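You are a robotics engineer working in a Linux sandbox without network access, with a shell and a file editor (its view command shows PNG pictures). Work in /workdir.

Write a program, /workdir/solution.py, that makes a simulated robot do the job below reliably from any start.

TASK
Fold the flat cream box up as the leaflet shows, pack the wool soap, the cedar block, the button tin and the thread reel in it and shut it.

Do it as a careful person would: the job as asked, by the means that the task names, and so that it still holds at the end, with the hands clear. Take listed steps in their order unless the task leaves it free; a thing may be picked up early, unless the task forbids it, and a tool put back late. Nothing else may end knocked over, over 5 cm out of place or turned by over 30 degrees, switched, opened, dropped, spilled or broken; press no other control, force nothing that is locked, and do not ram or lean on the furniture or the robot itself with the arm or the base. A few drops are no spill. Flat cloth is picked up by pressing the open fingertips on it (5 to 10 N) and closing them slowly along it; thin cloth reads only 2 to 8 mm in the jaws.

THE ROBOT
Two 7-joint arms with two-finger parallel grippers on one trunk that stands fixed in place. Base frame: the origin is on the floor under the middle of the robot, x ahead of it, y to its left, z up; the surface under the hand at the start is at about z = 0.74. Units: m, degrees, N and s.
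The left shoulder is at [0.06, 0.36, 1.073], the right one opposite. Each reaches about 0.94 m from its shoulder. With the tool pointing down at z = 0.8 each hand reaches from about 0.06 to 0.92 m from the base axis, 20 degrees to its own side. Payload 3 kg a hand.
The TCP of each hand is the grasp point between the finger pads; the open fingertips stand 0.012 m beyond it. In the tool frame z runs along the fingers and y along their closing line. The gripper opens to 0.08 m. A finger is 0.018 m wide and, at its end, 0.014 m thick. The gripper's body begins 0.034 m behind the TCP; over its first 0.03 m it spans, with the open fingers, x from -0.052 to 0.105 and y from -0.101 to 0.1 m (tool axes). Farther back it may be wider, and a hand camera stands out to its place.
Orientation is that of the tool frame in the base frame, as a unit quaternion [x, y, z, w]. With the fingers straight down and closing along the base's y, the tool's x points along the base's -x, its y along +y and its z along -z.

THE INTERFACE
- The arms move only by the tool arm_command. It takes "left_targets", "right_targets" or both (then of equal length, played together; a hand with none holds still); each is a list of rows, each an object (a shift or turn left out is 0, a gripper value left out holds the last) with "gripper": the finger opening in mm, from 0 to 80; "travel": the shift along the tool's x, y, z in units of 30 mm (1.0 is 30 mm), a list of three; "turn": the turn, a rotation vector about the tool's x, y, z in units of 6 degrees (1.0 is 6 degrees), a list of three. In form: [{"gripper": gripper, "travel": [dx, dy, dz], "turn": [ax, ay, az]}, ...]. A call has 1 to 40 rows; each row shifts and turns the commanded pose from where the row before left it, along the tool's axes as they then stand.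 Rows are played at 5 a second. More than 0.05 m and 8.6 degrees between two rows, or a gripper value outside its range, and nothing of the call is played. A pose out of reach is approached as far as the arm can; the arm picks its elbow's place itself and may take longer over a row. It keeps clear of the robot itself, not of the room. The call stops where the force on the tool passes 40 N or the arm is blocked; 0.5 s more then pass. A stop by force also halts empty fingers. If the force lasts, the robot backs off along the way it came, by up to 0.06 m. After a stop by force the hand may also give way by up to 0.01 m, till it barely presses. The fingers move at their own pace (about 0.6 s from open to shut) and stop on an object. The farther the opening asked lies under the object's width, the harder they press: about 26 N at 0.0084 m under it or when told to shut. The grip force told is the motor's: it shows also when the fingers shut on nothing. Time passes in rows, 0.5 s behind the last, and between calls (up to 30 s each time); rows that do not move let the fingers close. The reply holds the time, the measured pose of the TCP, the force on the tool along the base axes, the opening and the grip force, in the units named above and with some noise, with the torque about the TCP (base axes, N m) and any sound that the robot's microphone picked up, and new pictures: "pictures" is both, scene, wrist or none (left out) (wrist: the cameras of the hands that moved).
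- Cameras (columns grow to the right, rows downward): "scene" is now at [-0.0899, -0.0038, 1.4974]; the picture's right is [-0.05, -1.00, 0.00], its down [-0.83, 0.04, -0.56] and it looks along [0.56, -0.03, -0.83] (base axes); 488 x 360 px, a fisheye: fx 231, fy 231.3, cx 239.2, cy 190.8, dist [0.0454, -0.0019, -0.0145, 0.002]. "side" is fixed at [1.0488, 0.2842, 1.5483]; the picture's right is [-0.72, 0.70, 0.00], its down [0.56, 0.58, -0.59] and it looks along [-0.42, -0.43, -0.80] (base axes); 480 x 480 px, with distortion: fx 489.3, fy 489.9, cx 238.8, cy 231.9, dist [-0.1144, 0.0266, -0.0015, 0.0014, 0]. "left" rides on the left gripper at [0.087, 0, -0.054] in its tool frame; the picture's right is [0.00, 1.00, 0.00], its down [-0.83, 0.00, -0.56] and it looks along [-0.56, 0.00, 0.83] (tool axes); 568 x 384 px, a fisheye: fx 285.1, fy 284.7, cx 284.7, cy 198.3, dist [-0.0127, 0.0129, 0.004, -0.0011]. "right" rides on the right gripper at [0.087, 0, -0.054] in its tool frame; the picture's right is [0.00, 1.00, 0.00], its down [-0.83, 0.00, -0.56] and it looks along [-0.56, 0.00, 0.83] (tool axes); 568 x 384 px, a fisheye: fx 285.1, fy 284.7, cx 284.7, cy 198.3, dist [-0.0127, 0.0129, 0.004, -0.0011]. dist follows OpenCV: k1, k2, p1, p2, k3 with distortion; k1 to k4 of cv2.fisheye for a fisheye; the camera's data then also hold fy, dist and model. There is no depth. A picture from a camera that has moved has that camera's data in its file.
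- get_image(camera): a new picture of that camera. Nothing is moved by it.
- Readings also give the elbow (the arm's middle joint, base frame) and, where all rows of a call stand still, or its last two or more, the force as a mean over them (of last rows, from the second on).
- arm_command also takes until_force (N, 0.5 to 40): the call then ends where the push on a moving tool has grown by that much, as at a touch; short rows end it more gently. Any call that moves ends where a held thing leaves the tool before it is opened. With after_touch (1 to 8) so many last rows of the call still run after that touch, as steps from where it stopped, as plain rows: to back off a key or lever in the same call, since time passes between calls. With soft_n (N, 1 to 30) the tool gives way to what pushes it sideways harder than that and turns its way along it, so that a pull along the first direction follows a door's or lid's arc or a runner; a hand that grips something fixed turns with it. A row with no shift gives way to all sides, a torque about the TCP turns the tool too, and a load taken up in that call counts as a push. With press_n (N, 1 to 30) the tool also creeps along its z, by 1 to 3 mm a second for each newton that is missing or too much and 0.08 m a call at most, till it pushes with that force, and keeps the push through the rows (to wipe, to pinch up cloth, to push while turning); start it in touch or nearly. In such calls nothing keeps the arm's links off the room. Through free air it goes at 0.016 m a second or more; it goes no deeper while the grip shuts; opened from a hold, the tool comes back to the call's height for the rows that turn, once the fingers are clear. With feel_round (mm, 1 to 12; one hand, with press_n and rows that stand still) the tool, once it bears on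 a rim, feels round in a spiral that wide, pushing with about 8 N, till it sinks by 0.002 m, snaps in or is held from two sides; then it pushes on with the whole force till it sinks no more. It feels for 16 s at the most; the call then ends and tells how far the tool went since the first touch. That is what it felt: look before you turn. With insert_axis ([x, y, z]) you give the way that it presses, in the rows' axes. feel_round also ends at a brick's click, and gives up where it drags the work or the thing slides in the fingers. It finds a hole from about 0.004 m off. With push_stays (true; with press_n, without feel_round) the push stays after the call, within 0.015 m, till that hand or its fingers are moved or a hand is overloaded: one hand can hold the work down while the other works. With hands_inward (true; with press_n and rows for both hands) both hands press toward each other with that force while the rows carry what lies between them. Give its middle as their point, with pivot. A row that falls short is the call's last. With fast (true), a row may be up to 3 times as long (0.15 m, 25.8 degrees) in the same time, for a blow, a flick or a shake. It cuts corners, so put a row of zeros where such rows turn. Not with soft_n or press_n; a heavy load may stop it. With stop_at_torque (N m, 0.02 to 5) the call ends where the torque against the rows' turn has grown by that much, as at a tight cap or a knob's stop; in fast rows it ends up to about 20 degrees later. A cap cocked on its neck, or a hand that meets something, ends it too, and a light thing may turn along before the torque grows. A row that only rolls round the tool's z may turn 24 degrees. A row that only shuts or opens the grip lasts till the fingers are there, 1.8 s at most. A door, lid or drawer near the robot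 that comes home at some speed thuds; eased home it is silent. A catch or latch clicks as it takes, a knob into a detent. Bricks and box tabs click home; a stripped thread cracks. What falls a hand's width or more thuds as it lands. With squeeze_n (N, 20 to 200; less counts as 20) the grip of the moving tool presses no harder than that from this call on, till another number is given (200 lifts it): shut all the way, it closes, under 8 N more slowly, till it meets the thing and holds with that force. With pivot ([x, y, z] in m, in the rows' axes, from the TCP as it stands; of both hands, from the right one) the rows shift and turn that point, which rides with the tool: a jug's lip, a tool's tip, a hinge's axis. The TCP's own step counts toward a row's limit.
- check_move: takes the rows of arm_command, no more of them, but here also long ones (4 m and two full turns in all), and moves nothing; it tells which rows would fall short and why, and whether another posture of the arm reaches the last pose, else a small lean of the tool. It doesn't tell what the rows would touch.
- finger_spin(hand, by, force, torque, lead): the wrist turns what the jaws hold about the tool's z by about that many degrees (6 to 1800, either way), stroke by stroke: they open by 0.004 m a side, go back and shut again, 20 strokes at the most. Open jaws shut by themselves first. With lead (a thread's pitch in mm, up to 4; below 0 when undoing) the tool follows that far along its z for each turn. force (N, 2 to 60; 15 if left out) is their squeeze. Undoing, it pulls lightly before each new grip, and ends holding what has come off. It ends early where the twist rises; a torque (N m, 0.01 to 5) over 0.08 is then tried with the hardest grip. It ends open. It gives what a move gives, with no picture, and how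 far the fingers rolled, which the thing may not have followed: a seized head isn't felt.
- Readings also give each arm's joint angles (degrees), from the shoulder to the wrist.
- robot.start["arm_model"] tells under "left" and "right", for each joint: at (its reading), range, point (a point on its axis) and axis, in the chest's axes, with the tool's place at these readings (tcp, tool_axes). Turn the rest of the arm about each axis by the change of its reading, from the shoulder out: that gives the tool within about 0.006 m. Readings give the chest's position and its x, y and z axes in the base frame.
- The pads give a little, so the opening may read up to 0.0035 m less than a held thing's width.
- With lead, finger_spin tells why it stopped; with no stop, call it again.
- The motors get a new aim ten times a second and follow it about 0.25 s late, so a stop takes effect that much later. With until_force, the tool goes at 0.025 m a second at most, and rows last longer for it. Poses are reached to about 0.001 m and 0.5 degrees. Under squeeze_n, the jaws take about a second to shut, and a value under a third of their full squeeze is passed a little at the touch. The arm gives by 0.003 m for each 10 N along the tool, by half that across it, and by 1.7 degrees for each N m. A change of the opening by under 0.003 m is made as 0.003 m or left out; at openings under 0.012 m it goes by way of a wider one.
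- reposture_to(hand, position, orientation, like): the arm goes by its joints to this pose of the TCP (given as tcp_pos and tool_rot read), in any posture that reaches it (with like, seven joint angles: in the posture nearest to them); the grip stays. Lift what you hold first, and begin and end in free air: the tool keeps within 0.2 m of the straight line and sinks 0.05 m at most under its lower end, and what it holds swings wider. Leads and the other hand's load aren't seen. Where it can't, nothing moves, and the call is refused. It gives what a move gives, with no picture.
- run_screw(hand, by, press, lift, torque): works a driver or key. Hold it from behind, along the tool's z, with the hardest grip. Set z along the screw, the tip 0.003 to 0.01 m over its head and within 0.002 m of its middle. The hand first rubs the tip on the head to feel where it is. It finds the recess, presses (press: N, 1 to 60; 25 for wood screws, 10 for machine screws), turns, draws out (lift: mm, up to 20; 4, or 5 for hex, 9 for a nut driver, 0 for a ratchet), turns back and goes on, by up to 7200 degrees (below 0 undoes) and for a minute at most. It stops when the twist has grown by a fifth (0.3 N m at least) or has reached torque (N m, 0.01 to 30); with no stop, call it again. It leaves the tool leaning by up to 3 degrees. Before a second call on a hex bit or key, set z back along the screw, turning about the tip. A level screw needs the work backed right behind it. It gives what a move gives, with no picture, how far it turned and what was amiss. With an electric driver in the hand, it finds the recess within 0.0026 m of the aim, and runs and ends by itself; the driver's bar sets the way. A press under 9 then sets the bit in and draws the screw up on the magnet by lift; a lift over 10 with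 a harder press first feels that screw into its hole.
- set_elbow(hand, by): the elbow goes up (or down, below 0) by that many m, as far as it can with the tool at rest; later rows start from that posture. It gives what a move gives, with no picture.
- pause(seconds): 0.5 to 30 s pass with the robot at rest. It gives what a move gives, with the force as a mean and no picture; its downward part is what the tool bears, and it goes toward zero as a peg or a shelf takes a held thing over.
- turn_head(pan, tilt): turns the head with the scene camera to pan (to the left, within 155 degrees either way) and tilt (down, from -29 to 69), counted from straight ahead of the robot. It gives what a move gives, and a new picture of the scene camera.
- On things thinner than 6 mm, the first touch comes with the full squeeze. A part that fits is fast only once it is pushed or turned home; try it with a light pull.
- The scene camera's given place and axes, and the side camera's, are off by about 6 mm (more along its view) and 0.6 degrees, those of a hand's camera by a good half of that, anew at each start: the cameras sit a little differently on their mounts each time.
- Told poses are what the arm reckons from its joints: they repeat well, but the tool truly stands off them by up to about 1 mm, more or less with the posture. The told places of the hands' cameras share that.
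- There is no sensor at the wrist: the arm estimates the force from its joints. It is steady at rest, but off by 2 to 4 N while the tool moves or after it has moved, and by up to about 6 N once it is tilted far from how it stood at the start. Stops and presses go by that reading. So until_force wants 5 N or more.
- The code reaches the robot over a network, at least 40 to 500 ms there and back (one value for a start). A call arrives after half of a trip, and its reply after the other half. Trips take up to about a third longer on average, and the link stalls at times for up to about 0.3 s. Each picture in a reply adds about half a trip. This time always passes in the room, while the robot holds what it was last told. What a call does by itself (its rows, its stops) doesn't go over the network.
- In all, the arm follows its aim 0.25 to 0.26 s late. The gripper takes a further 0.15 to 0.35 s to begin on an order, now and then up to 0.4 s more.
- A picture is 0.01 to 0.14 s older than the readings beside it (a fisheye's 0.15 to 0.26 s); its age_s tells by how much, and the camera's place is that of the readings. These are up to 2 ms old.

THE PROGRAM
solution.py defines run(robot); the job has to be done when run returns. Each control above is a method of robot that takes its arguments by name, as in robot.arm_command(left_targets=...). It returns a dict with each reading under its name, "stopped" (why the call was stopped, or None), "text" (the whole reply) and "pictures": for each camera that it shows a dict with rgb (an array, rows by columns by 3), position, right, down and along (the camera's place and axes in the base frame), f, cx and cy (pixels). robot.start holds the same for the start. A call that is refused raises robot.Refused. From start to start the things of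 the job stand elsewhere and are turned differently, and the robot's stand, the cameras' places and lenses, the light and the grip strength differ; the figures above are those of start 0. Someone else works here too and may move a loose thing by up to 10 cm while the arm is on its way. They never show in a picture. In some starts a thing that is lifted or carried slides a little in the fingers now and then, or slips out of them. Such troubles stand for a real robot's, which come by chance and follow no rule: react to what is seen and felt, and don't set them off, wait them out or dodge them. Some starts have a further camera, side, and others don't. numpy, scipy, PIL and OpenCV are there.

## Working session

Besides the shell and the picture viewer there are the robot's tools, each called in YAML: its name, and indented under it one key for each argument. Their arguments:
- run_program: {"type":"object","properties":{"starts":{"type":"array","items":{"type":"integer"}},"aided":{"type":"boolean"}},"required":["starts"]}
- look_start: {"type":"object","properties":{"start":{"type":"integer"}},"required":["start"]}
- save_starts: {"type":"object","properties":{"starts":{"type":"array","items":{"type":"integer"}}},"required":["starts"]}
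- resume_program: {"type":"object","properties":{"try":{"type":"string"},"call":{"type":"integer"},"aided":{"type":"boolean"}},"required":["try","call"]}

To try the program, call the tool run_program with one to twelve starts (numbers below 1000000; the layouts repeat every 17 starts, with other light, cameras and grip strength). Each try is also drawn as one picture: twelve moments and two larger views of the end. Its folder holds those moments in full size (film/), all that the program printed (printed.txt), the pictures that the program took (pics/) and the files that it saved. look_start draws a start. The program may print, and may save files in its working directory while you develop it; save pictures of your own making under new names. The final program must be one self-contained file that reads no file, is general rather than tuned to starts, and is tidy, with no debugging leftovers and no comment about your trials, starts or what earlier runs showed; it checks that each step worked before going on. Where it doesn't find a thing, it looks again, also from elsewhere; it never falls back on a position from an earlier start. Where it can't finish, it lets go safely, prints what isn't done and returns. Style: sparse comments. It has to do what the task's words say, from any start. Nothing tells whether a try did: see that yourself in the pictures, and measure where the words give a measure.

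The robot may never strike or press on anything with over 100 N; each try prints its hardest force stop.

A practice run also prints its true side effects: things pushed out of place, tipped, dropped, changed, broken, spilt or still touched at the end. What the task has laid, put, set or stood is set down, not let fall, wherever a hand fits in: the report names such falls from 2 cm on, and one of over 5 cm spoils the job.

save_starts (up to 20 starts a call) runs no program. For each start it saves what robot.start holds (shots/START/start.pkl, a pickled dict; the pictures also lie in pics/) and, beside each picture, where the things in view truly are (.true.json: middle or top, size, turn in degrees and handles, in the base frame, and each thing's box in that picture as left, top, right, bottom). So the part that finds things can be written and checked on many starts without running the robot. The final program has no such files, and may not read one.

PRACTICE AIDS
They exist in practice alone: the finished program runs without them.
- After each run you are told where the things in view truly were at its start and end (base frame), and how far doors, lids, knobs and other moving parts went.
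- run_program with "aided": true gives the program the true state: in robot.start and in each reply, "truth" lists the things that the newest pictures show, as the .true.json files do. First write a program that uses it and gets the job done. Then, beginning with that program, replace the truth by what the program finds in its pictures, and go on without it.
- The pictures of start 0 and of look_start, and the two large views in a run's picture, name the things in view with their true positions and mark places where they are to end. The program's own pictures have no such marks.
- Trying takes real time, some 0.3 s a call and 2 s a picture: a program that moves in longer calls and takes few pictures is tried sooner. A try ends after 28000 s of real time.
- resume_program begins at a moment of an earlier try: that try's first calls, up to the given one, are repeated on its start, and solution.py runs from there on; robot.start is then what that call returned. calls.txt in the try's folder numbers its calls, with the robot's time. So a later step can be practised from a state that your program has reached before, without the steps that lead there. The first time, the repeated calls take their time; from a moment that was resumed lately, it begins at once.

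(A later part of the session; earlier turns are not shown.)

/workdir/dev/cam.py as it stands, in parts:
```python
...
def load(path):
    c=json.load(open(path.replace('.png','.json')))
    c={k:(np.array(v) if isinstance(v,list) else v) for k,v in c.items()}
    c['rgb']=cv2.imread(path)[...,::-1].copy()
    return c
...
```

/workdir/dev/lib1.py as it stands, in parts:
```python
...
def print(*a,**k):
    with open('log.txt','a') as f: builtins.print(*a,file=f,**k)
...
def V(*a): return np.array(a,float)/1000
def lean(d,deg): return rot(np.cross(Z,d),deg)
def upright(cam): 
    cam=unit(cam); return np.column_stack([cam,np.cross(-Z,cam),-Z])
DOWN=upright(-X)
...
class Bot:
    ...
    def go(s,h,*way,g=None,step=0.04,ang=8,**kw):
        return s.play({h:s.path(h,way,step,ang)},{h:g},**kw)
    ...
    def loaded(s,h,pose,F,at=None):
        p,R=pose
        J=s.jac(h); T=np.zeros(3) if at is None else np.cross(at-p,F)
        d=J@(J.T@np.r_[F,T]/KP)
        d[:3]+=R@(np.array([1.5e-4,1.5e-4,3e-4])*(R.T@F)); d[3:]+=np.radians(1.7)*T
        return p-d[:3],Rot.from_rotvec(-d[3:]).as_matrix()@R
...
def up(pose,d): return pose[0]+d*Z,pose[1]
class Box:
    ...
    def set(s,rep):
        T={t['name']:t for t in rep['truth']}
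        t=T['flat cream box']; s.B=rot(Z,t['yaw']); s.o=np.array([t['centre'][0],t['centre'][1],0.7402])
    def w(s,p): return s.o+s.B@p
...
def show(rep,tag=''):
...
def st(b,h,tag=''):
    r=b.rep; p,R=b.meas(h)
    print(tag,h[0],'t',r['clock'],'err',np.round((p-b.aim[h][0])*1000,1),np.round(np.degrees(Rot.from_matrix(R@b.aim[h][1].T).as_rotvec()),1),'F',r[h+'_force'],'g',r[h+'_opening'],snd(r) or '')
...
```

```bash
cd /workdir; ls; ls dev runs; cat dev/lib1.py; cat dev/f1.py; cat dev/cam.py; cat dev/mont.py
```

```text
dev
pics
runs
shots
solution.py
start0
view
dev:
cam.py
e1.py
e2.py
e3.py
e4.py
e5.py
e6.py
f1.py
lib0.py
lib1.py
mont.py

runs:
002_start0
003_start0
004_start0
005_start0
006_start0
007_start0
008_start0
009_start0
010_start0
011_start0
012_start0
013_start0
import numpy as np, cv2, json, pickle, builtins
from scipy.spatial.transform import Rotation as Rot
np.set_printoptions(precision=4, suppress=True)
def print(*a,**k):
    with open('log.txt','a') as f: builtins.print(*a,file=f,**k)
X,Y,Z=np.eye(3)
def unit(v):
    v=np.asarray(v,float); return v/np.linalg.norm(v)
def rot(axis,deg): return Rot.from_rotvec(unit(axis)*np.radians(deg)).as_matrix()
def V(*a): return np.array(a,float)/1000
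def lean(d,deg): return rot(np.cross(Z,d),deg)
def upright(cam): 
    cam=unit(cam); return np.column_stack([cam,np.cross(-Z,cam),-Z])
DOWN=upright(-X)
CAM_P=np.array([0.087,0,-0.054]); CAM_R=np.column_stack([[0,1,0],[-0.8264,0,-0.5631],[-0.5631,0,0.8264]])
KP=np.array([4500,4500,3500,3500,2000,2000,2000.])
HANDS=('left','right')
def line(a,b,step=0.04,ang=8):
    rv=Rot.from_matrix(a[1].T@b[1]).as_rotvec()
    n=max(1,int(np.ceil(max(np.linalg.norm(b[0]-a[0])/step,np.degrees(np.linalg.norm(rv))/ang))))
    return [(a[0]+(b[0]-a[0])*k/n,a[1]@Rot.from_rotvec(rv*k/n).as_matrix()) for k in range(1,n+1)]
class Bot:
    def __init__(s,robot):
        s.r=robot; s.rep=robot.start; s.aim={h:s.meas(h) for h in HANDS}
    def meas(s,h):
        return np.array(s.rep[h+'_tcp_pos']),Rot.from_quat(s.rep[h+'_tool_rot']).as_matrix()
    def sync(s,h): s.aim[h]=s.meas(h)
    def rows(s,start,poses,g=None):
        p,R=start; out=[]
        for q,Q in poses:
            out.append({'travel':(R.T@(q-p)/0.03).tolist(),'turn':(np.degrees(Rot.from_matrix(R.T@Q).as_rotvec())/6).tolist()}); p,R=q,Q
        if g is not None: out[0]['gripper']=float(g)
        return out
    def path(s,h,way,step=0.04,ang=8):
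        out=[]; a=s.aim[h]
        for w in way: out+=line(a,w,step,ang); a=w
        return out
    def play(s,paths,g={},**kw):
        n=max(len(v) for v in paths.values())
        paths={h:v+[v[-1]]*(n-len(v)) for h,v in paths.items()}
        for i in range(0,n,40):
            args={h+'_targets':s.rows(s.aim[h],v[i:i+40],g.get(h) if i==0 else None) for h,v in paths.items()}
            s.rep=rep=s.r.arm_command(**args,**kw)
            for h,v in paths.items(): s.aim[h]=v[i:i+40][-1]
            short=[l for l in rep['text'].split('\n') if 'out of reach' in l]
            if rep['stopped'] or short:
                print('STOP',(rep['stopped'] or '')[:150],short)
                for h in paths: s.sync(h)
                break
        return rep
    def go(s,h,*way,g=None,step=0.04,ang=8,**kw):
        return s.play({h:s.path(h,way,step,ang)},{h:g},**kw)
    def jac(s,h):
        m=ARM[h]
        q=np.array(s.rep[h+'_joint angles']); R=np.eye(3); t=np.zeros(3); ax=[]; pt=[]
        for a,p,d in zip(m['axis'],m['point'],q-np.array(m['at'])):
            a,p=R@np.array(a),R@np.array(p)+t; ax.append(a); pt.append(p)
            S=rot(a,d); R,t=S@R,S@(t-p)+p
        tcp=R@np.array(m['tcp'])+t
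        return np.array([np.r_[np.cross(a,tcp-p),a] for a,p in zip(ax,pt)]).T
    def loaded(s,h,pose,F,at=None):
        p,R=pose
        J=s.jac(h); T=np.zeros(3) if at is None else np.cross(at-p,F)
        d=J@(J.T@np.r_[F,T]/KP)
        d[:3]+=R@(np.array([1.5e-4,1.5e-4,3e-4])*(R.T@F)); d[3:]+=np.radians(1.7)*T
        return p-d[:3],Rot.from_rotvec(-d[3:]).as_matrix()@R
def cam_pose(pos,along,right):
    a=unit(along); r=unit(np.asarray(right,float)-np.dot(right,a)*a)
    R=np.column_stack([r,np.cross(a,r),a])@CAM_R.T
    return np.asarray(pos)-R@CAM_P,R
def up(pose,d): return pose[0]+d*Z,pose[1]
class Box:
    def __init__(s,rep): s.set(rep)
    def set(s,rep):
        T={t['name']:t for t in rep['truth']}
        t=T['flat cream box']; s.B=rot(Z,t['yaw']); s.o=np.array([t['centre'][0],t['centre'][1],0.7402])
    def w(s,p): return s.o+s.B@p
    def pose(s,p,R,pt): return s.w(p-R@pt),s.B@R
def show(rep,tag=''):
    s=[]
    for t in rep.get('truth',[]):
        n=t['name'].replace('flat cream box','').strip()
        n=n.replace('right ','R').replace('left ','L').replace('front ear','fe').replace('back ear','be').replace('lid wing','wing').replace(' wall','').replace('wall ','').replace('lid flap','flap')
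        if 'now' in t:
            if abs(t['now'])>0.5: s.append(f"{n}={t['now']:.1f}")
        elif n=='': s.insert(0,f"box={t['centre']} {t['yaw']} t{t['tilt']}")
    print(tag,'|',', '.join(s[:1]+sorted(s[1:])))
def snd(rep):
    return [l[:150] for l in rep['text'].split('\n') if not l.startswith(('left_','right_','clock','chest','head','left joints','right joints','stops so'))]
def st(b,h,tag=''):
    r=b.rep; p,R=b.meas(h)
    print(tag,h[0],'t',r['clock'],'err',np.round((p-b.aim[h][0])*1000,1),np.round(np.degrees(Rot.from_matrix(R@b.aim[h][1].T).as_rotvec()),1),'F',r[h+'_force'],'g',r[h+'_opening'],snd(r) or '')
ARM={'left': {'at': [6.88, 8.25, 5.47, 110.44, -0.9, 61.35, 12.72], 'range': [[-164.0, 164.0], [-99.0, 99.0], [-164.0, 164.0], [6.0, 174.0], [-164.0, 164.0], [-33.0, 179.0], [-209.0, 119.0]], 'point': [[0.06, 0.36, 0.0], [0.06, 0.36, 0.0], [0.105, 0.3546, 0.3127], [0.1848, 0.337, 0.3009], [0.5524, 0.2554, 0.1892], [0.5524, 0.2554, 0.1892], [0.6382, 0.236, 0.0822]], 'axis': [[0.0, 0.0, -1.0], [0.1198, 0.9928, 0.0], [-0.1425, 0.0172, -0.9896], [0.2129, 0.977, -0.0137], [-0.856, 0.1933, 0.4795], [0.2203, 0.9754, 0.0], [0.0, 0.0, 1.0]], 'slides': [False, False, False, False, False, False, False], 'tcp': [0.6382, 0.236, -0.0178], 'tool_axes': [[-1.0, 0.0001, 0.0], [0.0001, 1.0, 0.0], [0.0, 0.0, -1.0]]}, 'right': {'at': [5.24, -15.75, 4.75, 151.3, 1.81, 44.42, 8.6], 'range': [[-164.0, 164.0], [-99.0, 99.0], [-164.0, 164.0], [6.0, 174.0], [-164.0, 164.0], [-33.0, 179.0], [-209.0, 119.0]], 'point': [[0.06, -0.36, 0.0], [0.06, -0.36, 0.0], [-0.0254, -0.3678, 0.3041], [0.0528, -0.3538, 0.3265], [0.3764, -0.3028, 0.1098], [0.3764, -0.3028, 0.1098], [0.4634, -0.2897, 0.0028]], 'axis': [[0.0, 0.0, 1.0], [-0.0914, 0.9958, 0.0], [-0.2702, -0.0248, 0.9625], [-0.1704, 0.9851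, -0.0225], [0.6921, 0.1035, -0.7144], [-0.1481, 0.989, -0.0003], [-0.0001, -0.0003, -1.0]], 'slides': [False, False, False, False, False, False, False], 'tcp': [0.4634, -0.2898, -0.0972], 'tool_axes': [[-1.0, 0.0015, 0.0001], [0.0015, 1.0, -0.0003], [-0.0001, -0.0003, -1.0]]}}
def hold(b,box,h,cam,x,y,tilt=20,N=20,g=80):
    R=lean(cam,tilt)@upright(cam)
    P=box.pose(V(x,y,3),R,V(8,0,12))
    b.go(h,up(P,0.07),up(P,0.015),g=g)
    b.go(h,b.loaded(h,P,N*Z),step=0.005); st(b,h,'hold')
    return P
def release(b,h,P,d=0.07):
    b.go(h,up(P,0.004),up(P,d))
def lift_edge(b,box,h,cam,hinge,out,L,final,beta=12,F0=10,dbg=False):
    """inner pad of the outer finger lifts the panel's edge"""
    R0=lean(cam,beta)@upright(cam)
    sy=np.sign(R0[:,1]@out)
    def pose(u,z,al,low=1.0):
        R=lean(out,al)@R0
        return box.pose(hinge+out*u/1000+Z*z/1000,R,V(8*low,sy*40,12))
    P=pose(L+5,0.3,3)
    b.go(h,up(P,0.07),up(P,0.012),g=80)
    b.go(h,P,step=0.005); st(b,h,'down')
    way=[]
    def at(phi,r,al,F,off):
        t=np.radians(phi); d=out*np.cos(t)+Z*np.sin(t)
        P=pose(r*np.cos(t)+off*np.sin(t),1.5+r*np.sin(t)-off*np.cos(t),al)
        return b.loaded(h,P,box.B@d*F)
    b.go(h,at(0,L-F0*0.25,3,F0,1.2),step=0.003); st(b,h,'push')
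    for phi in range(3,final+1,3):
        al=np.interp(phi,[0,30,60,100],[3,14,14,5])
        F=np.interp(phi,[0,25,50],[F0,F0,0])
        r=L-np.interp(phi,[0,25,50,70],[F0*0.25,F0*0.25,5,8])
        off=np.interp(phi,[0,25,60],[1.2,1.2,1.5])
        way.append(at(phi,r,al,F,off))
        if dbg and phi in (15,30,45,60,75,90):
            show(b.go(h,*way,pictures='wrist'),phi); st(b,h); way=[]
    r=b.go(h,*way,pictures='wrist'); show(r,'final'); st(b,h)
    r=b.go(h,at(70,L-8,5,0,1.5),pose(L*0.4,55,5),pictures='wrist'); show(r,'released'); st(b,h)
def run(robot):
    b=Bot(robot); box=Box(robot.start)
    F,K='left','right'
    b.go(F,(box.w(V(0,-180,200)),box.B@upright(-Y)))
    PK=hold(b,box,K,Y,0,35,22)
    lift_edge(b,box,F,-Y,V(81.3,-35,0),X,38.2,105,dbg=True)
    lift_edge(b,box,F,-Y,V(-81.3,-35,0),-X,38.2,114)
    show(robot.get_image(camera='side'))
import numpy as np, cv2, json
def load(path):
    c=json.load(open(path.replace('.png','.json')))
    c={k:(np.array(v) if isinstance(v,list) else v) for k,v in c.items()}
    c['rgb']=cv2.imread(path)[...,::-1].copy()
    return c
def project(c,P):
    d=np.asarray(P,float)-c['position']
    x,y,z=d@c['right'],d@c['down'],d@c['along']
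    k=c['dist']
    if c['model']=='fisheye':
        r=np.hypot(x,y)+1e-12; t=np.arctan2(r,z); t2=t*t
        s=t*(1+t2*(k[0]+t2*(k[1]+t2*(k[2]+t2*k[3]))))/r
        u,v=x*s,y*s
    else:
        a,b=x/z,y/z; r2=a*a+b*b; s=1+r2*(k[0]+r2*(k[1]+r2*k[4]))
        u=a*s+2*k[2]*a*b+k[3]*(r2+2*a*a); v=b*s+k[2]*(r2+2*b*b)+2*k[3]*a*b
    return np.stack([c['cx']+c['f']*u,c['cy']+c['fy']*v],-1)
def ortho(c,o,ex,ey,xr,yr,res):
    xs=np.arange(xr[0],xr[1],res); ys=np.arange(yr[0],yr[1],res)
    P=np.asarray(o)+xs[None,:,None]*np.asarray(ex)+ys[:,None,None]*np.asarray(ey)
    uv=project(c,P).astype(np.float32)
    return cv2.remap(c['rgb'],uv[...,0],uv[...,1],cv2.INTER_CUBIC)
import sys,cv2,numpy as np,glob,os
# usage: mont.py run pattern [cols] [scale] [from] [to]
run=sorted(glob.glob('/workdir/runs/%s*'%sys.argv[1]))[0] if sys.argv[1]!='last' else sorted(glob.glob('/workdir/runs/*'),key=os.path.getmtime)[-1]
fs=sorted(sum([glob.glob(run+'/'+('' if '/' in p else 'pics/')+p) for p in sys.argv[2].split(',')],[]))
fs=[f for f in fs if f.endswith('png') and not os.path.basename(f).startswith('000_')]
cols=int(sys.argv[3]) if len(sys.argv)>3 else 3
sc=float(sys.argv[4]) if len(sys.argv)>4 else 1
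if len(sys.argv)>5: fs=fs[int(sys.argv[5]):int(sys.argv[6]) if len(sys.argv)>6 else None]
ims=[cv2.imread(f) for f in fs]
H=max(i.shape[0] for i in ims); Wd=max(i.shape[1] for i in ims)
out=[]
for f,i in zip(fs,ims):
    c=np.zeros((H,Wd,3),np.uint8); c[:i.shape[0],:i.shape[1]]=i
    c=cv2.resize(c,None,fx=sc,fy=sc,interpolation=cv2.INTER_CUBIC if sc>1 else cv2.INTER_AREA)
    cv2.putText(c,os.path.basename(f)[:-4],(5,18),0,0.6,(0,0,255),2); out.append(c)
while len(out)%cols: out.append(np.zeros_like(out[0]))
cv2.imwrite('/workdir/view/m.png',np.vstack([np.hstack(out[i:i+cols]) for i in range(0,len(out),cols)]))
print(run,len(fs))
```

View /workdir/start0/pics/000_scene.png

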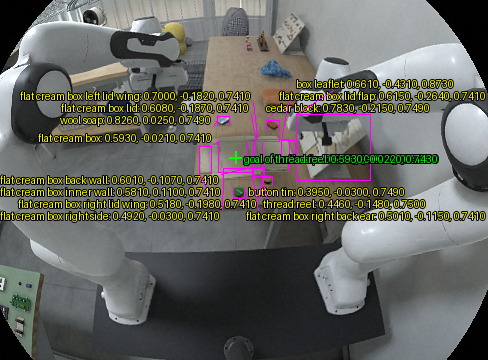

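View /workdir/start0/pics/000_side.png

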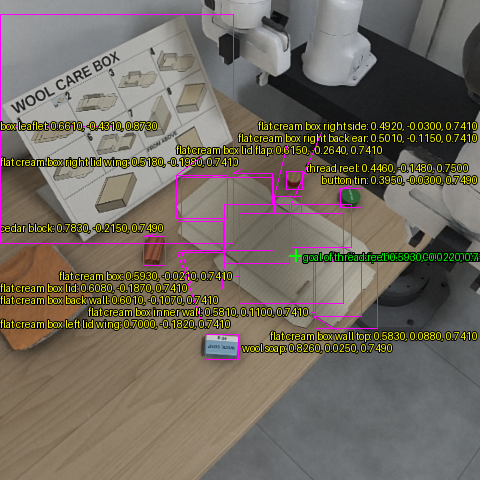

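```bash
cd /workdir; ls -la view pics | head -60; cat runs/013_start0/log.txt | cut -c1-260; cat runs/013_start0/calls.txt | cut -c1-200 | head -30; python3 -c "
import json;print(json.dumps(json.load(open('shots/0/pics/000_side.true.json')))[:6000])"
```

```text
pics:
total 8
drwxr-xr-x 2 agent agent 4096 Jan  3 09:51 .
drwxr-xr-x 8 agent agent 4096 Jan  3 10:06 ..

view:
total 32120
drwxr-xr-x 2 agent agent    4096 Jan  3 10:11 .
drwxr-xr-x 8 agent agent    4096 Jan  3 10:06 ..
-rw-r--r-- 1 agent agent 1164300 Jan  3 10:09 a.png
-rw-r--r-- 1 agent agent 2705241 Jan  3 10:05 all_left0.png
-rw-r--r-- 1 agent agent 2528952 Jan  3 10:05 all_left1.png
-rw-r--r-- 1 agent agent 2941325 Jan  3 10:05 all_right0.png
-rw-r--r-- 1 agent agent 2648479 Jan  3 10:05 all_right1.png
-rw-r--r-- 1 agent agent 2400883 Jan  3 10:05 all_scene0.png
-rw-r--r-- 1 agent agent 2199468 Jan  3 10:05 all_scene1.png
-rw-r--r-- 1 agent agent 3174046 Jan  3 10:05 all_side0.png
-rw-r--r-- 1 agent agent 2763233 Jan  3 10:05 all_side1.png
-rw-r--r-- 1 agent agent 2565442 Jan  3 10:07 b.png
-rw-r--r-- 1 agent agent 2247798 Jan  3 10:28 m.png
-rw-r--r-- 1 agent agent 1486167 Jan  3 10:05 s0_left.png
-rw-r--r-- 1 agent agent 1428700 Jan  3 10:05 s0_right.png
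-rw-r--r-- 1 agent agent 1171815 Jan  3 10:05 s0_scene.png
-rw-r--r-- 1 agent agent 1427125 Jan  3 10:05 s0_side.png
hold r t 8.2 err [1.6 0.2 8.1] [ 0.1 -0.3  0. ] F [-5.2, -2.0, 18.7] g 0.0798 
STOP  ['left hand out of reach, approached as far as the arm can: row 6 (row 6: the arm would meet the other arm; short by 0.029 m and 2.0 degrees)']
STOP  ['left hand out of reach, approached as far as the arm can: row 4 (row 4: the arm would meet the other arm; short by 0.005 m and 0.0 degrees)']
down l t 11.7 err [0. 0. 0.] [0. 0. 0.] F [-2.1, -0.2, 0.7] g 0.0801 ['left hand out of reach, approached as far as the arm can: row 4 (row 4: the arm would meet the other arm; short by 0.005 m and 0.0 degrees)']
push l t 17.3 err [-0.6  2.9 12.9] [-0.1  0.4  0.1] F [-1.6, -0.7, 1.5] g 0.0801 
15 | box=[0.594, -0.021, 0.741] -175.0 t0
 l t 18.9 err [-0.4  3.3 12.9] [-0.3  0.2  0.1] F [1.0, -1.5, -1.2] g 0.0801 
30 | box=[0.594, -0.021, 0.741] -175.0 t0
 l t 20.6 err [ 0.3  3.1 12.8] [-0.   0.1  0.2] F [-0.5, -0.7, 0.2] g 0.0801 
45 | box=[0.594, -0.021, 0.741] -175.0 t0
 l t 22.3 err [ 0.4  2.7 12.7] [-0.   0.1  0.2] F [-2.6, -0.3, -1.0] g 0.0801 
60 | box=[0.594, -0.021, 0.741] -175.0 t0
 l t 24.0 err [-6.3  2.3  9.2] [-0.   0.1  0.2] F [-1.5, -0.5, 0.4] g 0.0801 
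75 | box=[0.594, -0.021, 0.741] -175.0 t0
 l t 25.6 err [-15.4   1.5   9.3] [ 0.3 -3.3  0.2] F [-1.5, -0.5, 0.3] g 0.0801 
90 | box=[0.594, -0.021, 0.741] -175.0 t0
 l t 27.3 err [-24.3   0.7  10.1] [ 0.6 -6.6  0.2] F [-1.4, -0.6, 0.3] g 0.0801 
final | box=[0.594, -0.021, 0.741] -175.0 t0
 l t 29.0 err [-32.8   0.   12.2] [ 0.8 -8.9  0.2] F [-1.4, -0.4, 0.3] g 0.0801 
STOP  ['left hand out of reach, approached as far as the arm can: row 2 (row 2: the arm would meet the other arm; short by 0.012 m and 0.0 degrees)']
released | box=[0.594, -0.021, 0.741] -175.0 t0
 l t 30.1 err [0. 0. 0.] [0. 0. 0.] F [-2.0, -0.6, 0.8] g 0.0801 ['left hand out of reach, approached as far as the arm can: row 2 (row 2: the arm would meet the other arm; short by 0.012 m and 0.0 degrees)']
STOP  ['left hand out of reach, approached as far as the arm can: row 1 (row 1: the arm would meet the other arm; short by 0.035 m and 3.0 degrees)']
STOP  ['left hand out of reach, approached as far as the arm can: row 2 (row 2: the arm would meet the other arm; short by 0.005 m and 0.0 degrees)']
down l t 32.0 err [0. 0. 0.] [0. 0. 0.] F [-2.8, -0.1, 0.6] g 0.0801 ['left hand out of reach, approached as far as the arm can: row 2 (row 2: the arm would meet the other arm; short by 0.005 m and 0.0 degrees)']
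STOP  ['left hand out of reach, approached as far as the arm can: row 6 (row 6: the arm would meet the other arm; short by 0.003 m and 0.0 degrees)']
push l t 33.8 err [0. 0. 0.] [0. 0. 0.] F [-2.5, -0.3, 0.8] g 0.0801 ['left hand out of reach, approached as far as the arm can: row 6 (row 6: the arm would meet the other arm; short by 0.003 m and 0.0 degrees)']
STOP  ['left hand out of reach, approached as far as the arm can: row 1 (row 1: the arm would meet the other arm; short by 0.034 m and 4.0 degrees)']
final | box=[0.594, -0.021, 0.741] -175.0 t0
 l t 34.7 err [0. 0. 0.] [0. 0. 0.] F [-2.6, -0.1, 0.7] g 0.0801 ['left hand out of reach, approached as far as the arm can: row 1 (row 1: the arm would meet the other arm; short by 0.034 m and 4.0 degrees)']
STOP  ['left hand out of reach, approached as far as the arm can: row 1 (row 1: the arm would meet the other arm; short by 0.036 m and 5.0 degrees)']
released | box=[0.594, -0.021, 0.741] -175.0 t0
 l t 35.5 err [0. 0. 0.] [0. 0. 0.] F [-2.8, -0.1, 1.0] g 0.0801 ['left hand out of reach, approached as far as the arm can: row 1 (row 1: the arm would meet the other arm; short by 0.036 m and 5.0 degrees)']
 | box=[0.594, -0.021, 0.741] -175.0 t0
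1 2.8 s arm_command
2 6.6 s arm_command
3 8.2 s arm_command
4 10.2 s arm_command
5 11.7 s arm_command
6 17.3 s arm_command
7 18.9 s arm_command
8 20.6 s arm_command
9 22.3 s arm_command
10 24.0 s arm_command
11 25.6 s arm_command
12 27.3 s arm_command
13 29.0 s arm_command
14 30.1 s arm_command
15 31.0 s arm_command
16 32.0 s arm_command
17 33.8 s arm_command
18 34.7 s arm_command
19 35.5 s arm_command
20 35.7 s get_image
{"time_s": 0.0, "things": [{"name": "flat cream box", "centre": [0.593, -0.021, 0.741], "size": [0.163, 0.133, 0.003], "yaw": -175.0, "tilt": 0, "foot_top_z": [0.74, 0.743], "box": [239, 213, 343, 303]}, {"name": "wool soap", "centre": [0.826, 0.025, 0.749], "size": [0.056, 0.036, 0.019], "yaw": -48.0, "tilt": 0, "foot_top_z": [0.74, 0.759], "box": [205, 334, 238, 359]}, {"name": "flat cream box inside", "top": [0.593, -0.022, 0.743], "size": [0.136, 0.096], "yaw": -175.0}, {"name": "cedar block", "centre": [0.783, -0.215, 0.749], "size": [0.055, 0.032, 0.018], "yaw": -140.0, "tilt": 0, "foot_top_z": [0.74, 0.758], "box": [143, 236, 165, 265]}, {"name": "button tin", "centre": [0.395, -0.03, 0.749], "size": [0.042, 0.042, 0.018], "yaw": 49.0, "tilt": 0, "foot_top_z": [0.74, 0.758], "box": [340, 188, 361, 207]}, {"name": "thread reel", "centre": [0.446, -0.148, 0.75], "size": [0.032, 0.032, 0.021], "yaw": 32.0, "tilt": 0, "foot_top_z": [0.74, 0.761], "box": [286, 171, 302, 189]}, {"name": "flat cream box right lid wing", "centre": [0.518, -0.198, 0.741], "handles": [[0.51, -0.207, 0.741]], "moves": "turns", "axis": [-0.09, 1.0, 0.0], "pivot": [0.532, -0.194, 0.741], "now": 0.0, "shut_open": [90.0, 0.0], "box": [233, 173, 272, 204]}, {"name": "flat cream box lid flap", "centre": [0.615, -0.264, 0.741], "handles": [[0.616, -0.271, 0.741]], "moves": "turns",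 "axis": [-1.0, -0.09, 0.0], "pivot": [0.614, -0.248, 0.741], "now": 0.0, "shut_open": [90.0, 0.0], "box": [176, 175, 227, 218]}, {"name": "box leaflet", "centre": [0.661, -0.431, 0.873], "size": [0.42, 0.193, 0.265], "yaw": -180.0, "tilt": 0, "foot_top_z": [0.74, 1.005], "box": [0, 14, 233, 243]}, {"name": "flat cream box lid", "centre": [0.608, -0.187, 0.741], "moves": "turns", "axis": [-1.0, -0.09, 0.0], "pivot": [0.603, -0.126, 0.741], "now": -0.0, "shut_open": [90.0, 0.0], "box": [181, 177, 273, 250]}, {"name": "flat cream box right back ear", "centre": [0.501, -0.115, 0.741], "handles": [[0.506, -0.131, 0.741]], "moves": "turns", "axis": [-1.0, -0.09, 0.0], "pivot": [0.498, -0.093, 0.741], "now": 0.0, "shut_open": [90.0, 0.0], "box": [274, 196, 301, 213]}, {"name": "flat cream box back wall", "centre": [0.601, -0.107, 0.741], "moves": "turns", "axis": [-1.0, -0.09, 0.0], "pivot": [0.599, -0.087, 0.741], "now": -0.0, "shut_open": [90.0, 0.0], "box": [224, 204, 289, 263]}, {"name": "flat cream box inner wall", "centre": [0.581, 0.11, 0.741], "handles": [[0.58, 0.121, 0.741]], "moves": "turns", "axis": [1.0, 0.09, 0.0], "pivot": [0.583, 0.091, 0.741], "now": 0.0, "shut_open": [90.0, 0.0], "box": [315, 261, 377, 328]}, {"name": "flat cream box left lid wing", "centre": [0.7, -0.182, 0.741], "handles": [[0.709, -0.189, 0.741]], "moves": "turns", "axis": [0.09, -1.0, 0.0], "pivot": [0.685, -0.18, 0.741], "now": 0.0, "shut_open": [90.0, 0.0], "box": [177, 221, 223, 252]}, {"name": "flat cream box right side", "centre": [0.492, -0.03, 0.741], "moves": "turns", "axis": [-0.09, 1.0, 0.0], "pivot": [0.512, -0.028, 0.741], "now": 0.0, "shut_open": [90.0, 0.0], "box": [291, 204, 351, 247]}, {"name": "flat cream box wall top", "centre": [0.583, 0.088, 0.741], "moves": "turns", "axis":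 [1.0, 0.09, 0.0], "pivot": [0.584, 0.084, 0.741], "now": -0.0, "shut_open": [90.0, 0.0], "box": [313, 259, 361, 316]}]}
```

View /workdir/view/a.png

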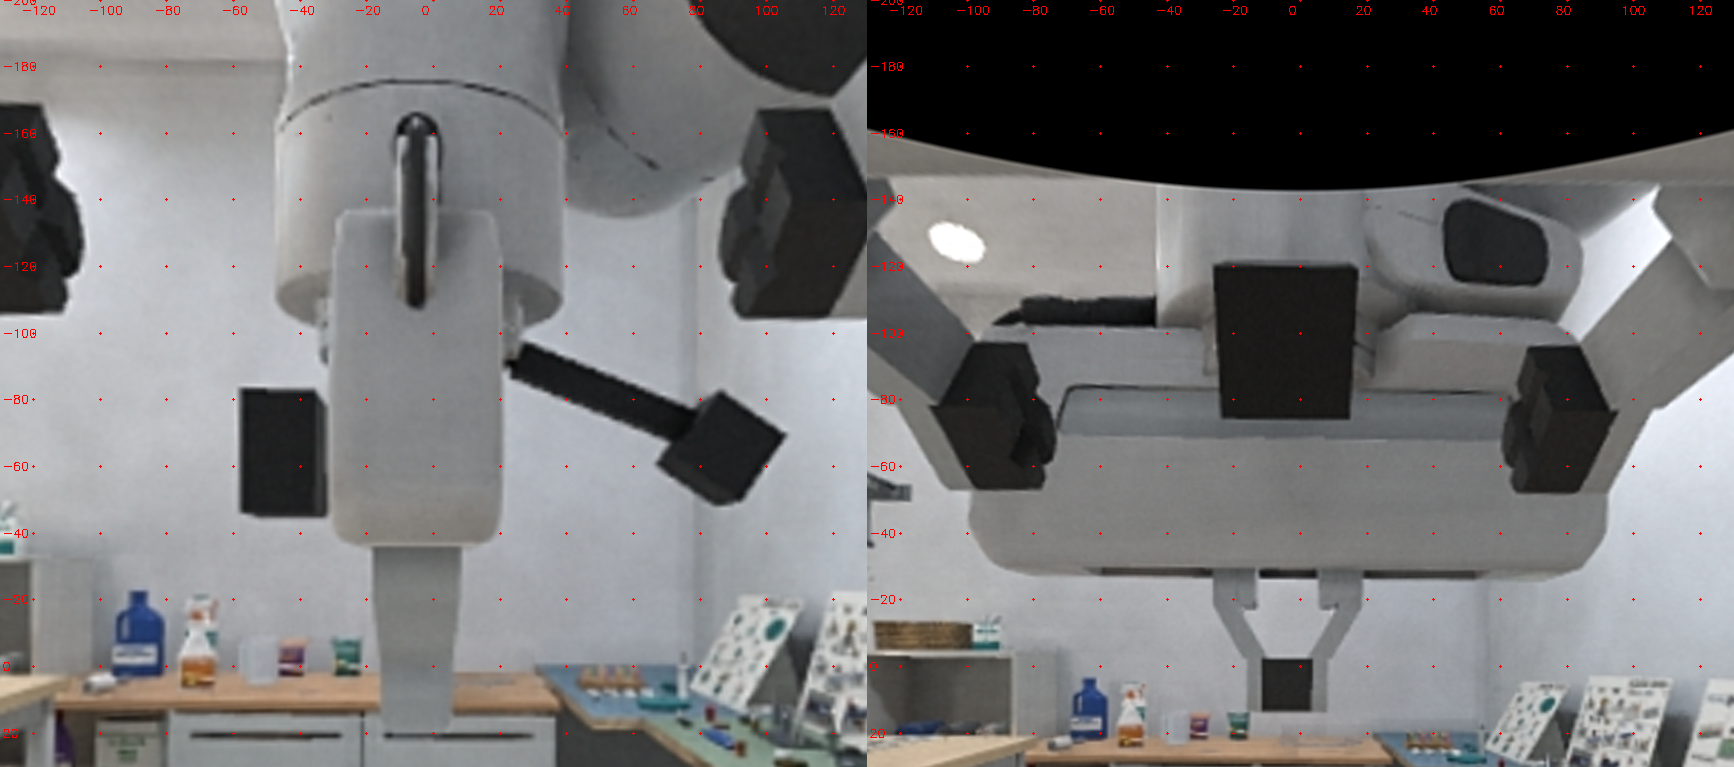

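```bash
cd /workdir; ls runs/013_start0 runs/013_start0/film runs/013_start0/pics runs/002_start0/pics; cat dev/e6.py; python3 - <<'E'
import json,glob
for s in range(17):
    T={}
    for f in glob.glob(f'shots/{s}/pics/*.true.json'):
        for t in json.load(open(f))['things']: T[t['name']]=t
    b=T['flat cream box']
    print(s,b['centre'][:2],b['yaw'],'|',*[f"{n[:5]} {T[n]['centre'][:2]}" for n in ('wool soap','cedar block','button tin','thread reel','box leaflet') if n in T], T['box leaflet']['yaw'], [n for n in T if not n.startswith('flat') and n not in ('wool soap','cedar block','button tin','thread reel','box leaflet')])
E
```

```text
runs/002_start0/pics:
000_left.json
000_left.png
000_right.json
000_right.png
000_scene.json
000_scene.png
000_side.json
000_side.png
002_right.json
002_right.png
003_right.json
003_right.png
005_right.json
005_right.png
006_right.json
006_right.png
007_right.json
007_right.png
008_right.json
008_right.png
011_right.json
011_right.png
012_right.json
012_right.png
014_right.json
014_right.png
015_right.json
015_right.png
015_scene.json
015_scene.png

runs/013_start0:
calls.txt
film
film.png
log.txt
pics
printed.txt
solution.py

runs/013_start0/film:
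00_0s.png
01_7s.png
02_7s.png
03_12s.png
04_17s.png
05_17s.png
06_22s.png
07_22s.png
08_27s.png
09_34s.png
10_34s.png
11_36s.png

runs/013_start0/pics:
000_left.json
000_left.png
000_right.json
000_right.png
000_scene.json
000_scene.png
000_side.json
000_side.png
010_left.json
010_left.png
011_left.json
011_left.png
012_left.json
012_left.png
014_left.json
014_left.png
015_left.json
015_left.png
016_left.json
016_left.png
018_left.json
018_left.png
019_left.json
019_left.png
024_left.json
024_left.png
025_left.json
025_left.png
026_side.json
026_side.png
def run(robot):
    b=Bot(robot)
    o,B=truth_box(robot.start)
    W=lambda x,y,z:o+B@np.array([x,y,z])
    X,Y,Z=B.T
    b.go('left',[0.5,0.35,1.1],DOWN)
    h='right'
    def pose(xa,tilt,g,N,y=0.0,z=0.0032):
        R=rot(Y,tilt)@frame(-Z,X)
        A=W(xa,y,z); p=A-R@np.array([0,-g/2-(0.0 if tilt>0 else 0.012),0.012])-(0 if tilt>0 else 0.012*X)
        return loaded(b,h,p,R,N*Z,A-0.006*X)
    b.go(h,*pose(0.043,2,0.08,0,z=0.1),g=80)
    for top,N,gc in ((-14,25,66),(-22,25,64)):
        b.go(h,*pose(0.043,2,0.08,0,z=0.03),g=80)
        b.go(h,*pose(0.043,2,0.08,0,z=0.006),step=0.01)
        b.go(h,*pose(0.043,1.8,0.08,N),step=0.003); st(b,h,'pressed')
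        b.go(h,*pose(0.045,1.8,0.074,N),g=gc); st(b,h,'closed'); print(b.rep['right_finger_force'])
        g=b.rep['right_opening']
        P=[pose(0.1195-g,t,g*np.cos(np.radians(t-2)),N)+(None,) for t in np.arange(1,top-1,-2.)]
        r=b.play(h,P,pictures='wrist'); st(b,h,top); print(b.rep['right_finger_force'],b.rep['right_joint angles']); show(r)
        r=b.go(h,b.p[h]+0.012*Z); st(b,h,'unload')
        r=b.go(h,b.p[h]+0.005*Z,g=80); st(b,h,'open')
        r=b.go(h,b.p[h]+0.06*Z,g=80,pictures='wrist'); show(r); st(b,h,'up'); b.sync(h)
        o,B=truth_box(r); X,Y,Z=B.T
0 [0.593, -0.021] -175.0 | wool  [0.826, 0.025] cedar [0.783, -0.215] butto [0.395, -0.03] threa [0.446, -0.148] box l [0.661, -0.431] -180.0 []
1 [0.626, -0.014] -172.0 | wool  [0.839, -0.043] cedar [0.793, 0.032] butto [0.42, 0.098] threa [0.426, -0.133] box l [0.614, -0.45] -171.0 []
2 [0.574, 0.049] -166.0 | wool  [0.779, -0.116] cedar [0.876, 0.096] butto [0.393, -0.112] threa [0.385, 0.127] box l [0.567, -0.4] 168.0 []Traceback (most recent call last):
  File "<stdin>", line 7, in <module>
KeyError: 'box leaflet'
```

```bash
cd /workdir/dev; python3 - <<'E'
s=open('lib1.py').read()
s=s.replace("""    return [(a[0]+(b[0]-a[0])*k/n,a[1]@Rot.from_rotvec(rv*k/n).as_matrix()) for k in range(1,n+1)]""",
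"""    return [(a[0]+(b[0]-a[0])*k/n,a[1]@Rot.from_rotvec(rv*k/n).as_matrix())+(tuple(b[2:]) if k==1 else ()) for k in range(1,n+1)]
def grip(pose,g): return pose[0],pose[1],g""")
s=s.replace("""        for q,Q in poses:
            out.append({'travel':(R.T@(q-p)/0.03).tolist(),'turn':(np.degrees(Rot.from_matrix(R.T@Q).as_rotvec())/6).tolist()}); p,R=q,Q
""","""        for q,Q,*w in poses:
            out.append({'travel':(R.T@(q-p)/0.03).tolist(),'turn':(np.degrees(Rot.from_matrix(R.T@Q).as_rotvec())/6).tolist()}); p,R=q,Q
            if w and w[0] is not None: out[-1]['gripper']=float(np.clip(w[0],0,80))
""")
s=s.replace("s.aim[h]=v[i:i+40][-1]","s.aim[h]=v[i:i+40][-1][:2]")
s=s.replace("        p,R=pose\n","        p,R=pose[:2]\n")
s=s.replace("'g',r[h+'_opening'],","'g',r[h+'_opening'],r[h+'_finger_force'],")
open('lib1.py','w').write(s)
E
cat > f2.py <<'E'
def raise_panel(b,box,h,cam,hinge,out,L,over=18,N=27,top=55,F=14):
    R0=upright(cam); sy=np.sign(R0[:,1]@out)
    def pose(u,z,phi,y):
        return box.pose(hinge+out*u/1000+Z*z/1000,lean(out,-phi)@R0,V(0,sy*y,12))
    def press(P,n,u): return b.loaded(h,P,n*Z,box.w(hinge+out*u/1000))
    P=pose(L+4.5,0,-2.2,40)
    b.go(h,up(P,0.07),up(P,0.012),g=80)
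    b.go(h,up(P,0.002),press(P,N,L-66),step=0.005); st(b,h,'pressed')
    g0=74; way=[grip(press(pose(L,0.2,-2.2,g0/2),N,L-70),70)]*3
    last=70
    n=10
    for k in range(1,n+1):
        t=np.radians(top*k/n); a=g0-L-6*k/n
        E=np.array([L*np.cos(t)+1.2*np.sin(t),1.5+L*np.sin(t)-1.2*np.cos(t)])
        d=E-np.array([-a-12,3]); g=np.hypot(*d)-12; phi=np.degrees(np.arctan2(d[1],d[0]))
        Q=press(pose(E[0],E[1],phi,g/2),N,-a-12)
        if g-F/2.6<last-1.5: last-=3; Q=grip(Q,last)
        way.append(Q)
    r=b.go(h,*way,pictures='wrist'); show(r,'rocked'); st(b,h); print(last,g,phi)
    Q=pose(E[0],E[1]+1,phi,g/2)
    r=b.go(h,Q,grip(up(Q,0.002),80),up(Q,0.004),up(Q,0.004),up(pose(0,3,0,0),0.045),pictures='wrist'); show(r,'released'); st(b,h)
    box.set(r)
    P=pose(-1,3,0,0)
    b.go(h,up(P,0.008),up(P,0.002),press(P,8,-40),step=0.02); st(b,h,'pressed')
    P=press(pose(0,3,0,0),10,-20)
    r=b.go(h,*[grip(P,g) for g in (70,60,50,40,30,20,10,0)],P,P,pictures='wrist'); show(r,'closed'); st(b,h)
    r=b.go(h,*[pose(-13.5,3.3,phi,-13.5) for phi in np.linspace(0,over,5)],pictures='wrist'); show(r,'over'); st(b,h)
    Q=pose(-13.5,4,over,-13.5)
    r=b.go(h,grip(Q,30),Q,Q,up(pose(0,3,0,0),0.006),up(pose(0,3,0,0),0.07),pictures='wrist'); show(r,'done'); st(b,h)
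    box.set(r)
def run(robot):
    b=Bot(robot); box=Box(robot.start)
    b.go('left',(V(500,380,1100),DOWN))
    raise_panel(b,box,'right',Y,V(81.3,0,0),X,38.2)
    raise_panel(b,box,'right',Y,V(-81.3,0,0),-X,38.2,over=14)
    show(robot.get_image(camera='side'))
E
cat lib1.py f2.py > ../solution.py
```

```text
(no output)
```

run_program:
  starts: [0]
  aided: true

```text
start 0: the program ran to its end; ended at 50 s after 18 calls; force stops 0; side effects: none; picture: runs/014_start0/film.png
truly, at the start (base frame, m): flat cream box middle [0.593, -0.021, 0.741], turned -175.0 degrees; wool soap middle [0.826, 0.025, 0.749], turned -48.0 degrees; flat cream box inside top [0.593, -0.022, 0.743], turned -175.0 degrees; cedar block middle [0.783, -0.215, 0.749], turned -140.0 degrees; button tin middle [0.395, -0.03, 0.749], turned 49.0 degrees; thread reel middle [0.446, -0.148, 0.75], turned 32.0 degrees; flat cream box right lid wing middle [0.518, -0.198, 0.741], turned to 0.0 degrees (shut 90.0, open 0.0); flat cream box lid flap middle [0.615, -0.264, 0.741], turned to 0.0 degrees (shut 90.0, open 0.0); box leaflet middle [0.661, -0.431, 0.873], turned -180.0 degrees; flat cream box lid middle [0.608, -0.187, 0.741], turned to -0.0 degrees (shut 90.0, open 0.0); flat cream box right back ear middle [0.501, -0.115, 0.741], turned to 0.0 degrees (shut 90.0, open 0.0); flat cream box back wall middle [0.601, -0.107, 0.741], turned to -0.0 degrees (shut 90.0, open 0.0); flat cream box inner wall middle [0.581, 0.11, 0.741], turned to 0.0 degrees (shut 90.0, open 0.0); flat cream box left lid wing middle [0.7, -0.182, 0.741], turned to 0.0 degrees (shut 90.0, open 0.0); flat cream box right side middle [0.492, -0.03, 0.741], turned to 0.0 degrees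 (shut 90.0, open 0.0); flat cream box wall top middle [0.583, 0.088, 0.741], turned to -0.0 degrees (shut 90.0, open 0.0)
truly, at the end (base frame, m): flat cream box middle [0.633, -0.017, 0.742], turned -175.0 degrees; wool soap middle [0.826, 0.025, 0.749], turned -48.0 degrees; flat cream box inside top [0.633, -0.019, 0.743], turned -175.0 degrees; cedar block middle [0.791, -0.221, 0.749], turned -128.0 degrees; button tin middle [0.395, -0.03, 0.749], turned 49.0 degrees; thread reel middle [0.446, -0.148, 0.75], turned 32.0 degrees; flat cream box left side middle [0.734, -0.007, 0.742], turned to 0.2 degrees (shut 90.0, open 0.0); flat cream box left back ear middle [0.741, -0.093, 0.742], turned to 0.1 degrees (shut 90.0, open 0.0); flat cream box left front ear middle [0.725, 0.08, 0.742], turned to 0.2 degrees (shut 90.0, open 0.0); flat cream box front wall middle [0.625, 0.069, 0.742], turned to 0.5 degrees (shut 90.0, open 0.0); flat cream box back wall middle [0.641, -0.103, 0.741], turned to -0.0 degrees (shut 90.0, open 0.0); flat cream box wall top middle [0.623, 0.092, 0.742], turned to -0.0 degrees (shut 90.0, open 0.0); flat cream box inner wall middle [0.621, 0.114, 0.742], turned to -0.0 degrees (shut 90.0, open 0.0); flat cream box left lid wing middle [0.74, -0.177, 0.742], turned to 0.0 degrees (shut 90.0, open 0.0); flat cream box right side middle [0.532, -0.026, 0.744], turned to 6.6 degrees (shut 90.0, open 0.0); flat cream box lid middle [0.649, -0.183, 0.742], turned to 0.0 degrees (shut 90.0, open 0.0)
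truly, parts that move: flat cream box right lid wing turns from 90 (shut) to 0 (open) degrees: 0 at the start, 0 to 0.4 on the way, 0.4 at the end; flat cream box lid flap turns from 90 (shut) to 0 (open) degrees: 0 at the start, 0 to 0 on the way, 0 at the end; flat cream box lid turns from 90 (shut) to 0 (open) degrees: -0 at the start, -0 to 0.1 on the way, 0 at the end; flat cream box right back ear turns from 90 (shut) to 0 (open) degrees: 0 at the start, 0 to 0.2 on the way, 0.2 at the end; flat cream box back wall turns from 90 (shut) to 0 (open) degrees: -0 at the start, -0.1 to -0 on the way, -0 at the end; flat cream box inner wall turns from 90 (shut) to 0 (open) degrees: 0 at the start, 0 to 0 on the way, -0 at the end; flat cream box left lid wing turns from 90 (shut) to 0 (open) degrees: 0 at the start, 0 to 0 on the way, 0 at the end; flat cream box right side turns from 90 (shut) to 0 (open) degrees: 0 at the start, 0 to 11.9 on the way, 6.6 at the end
```

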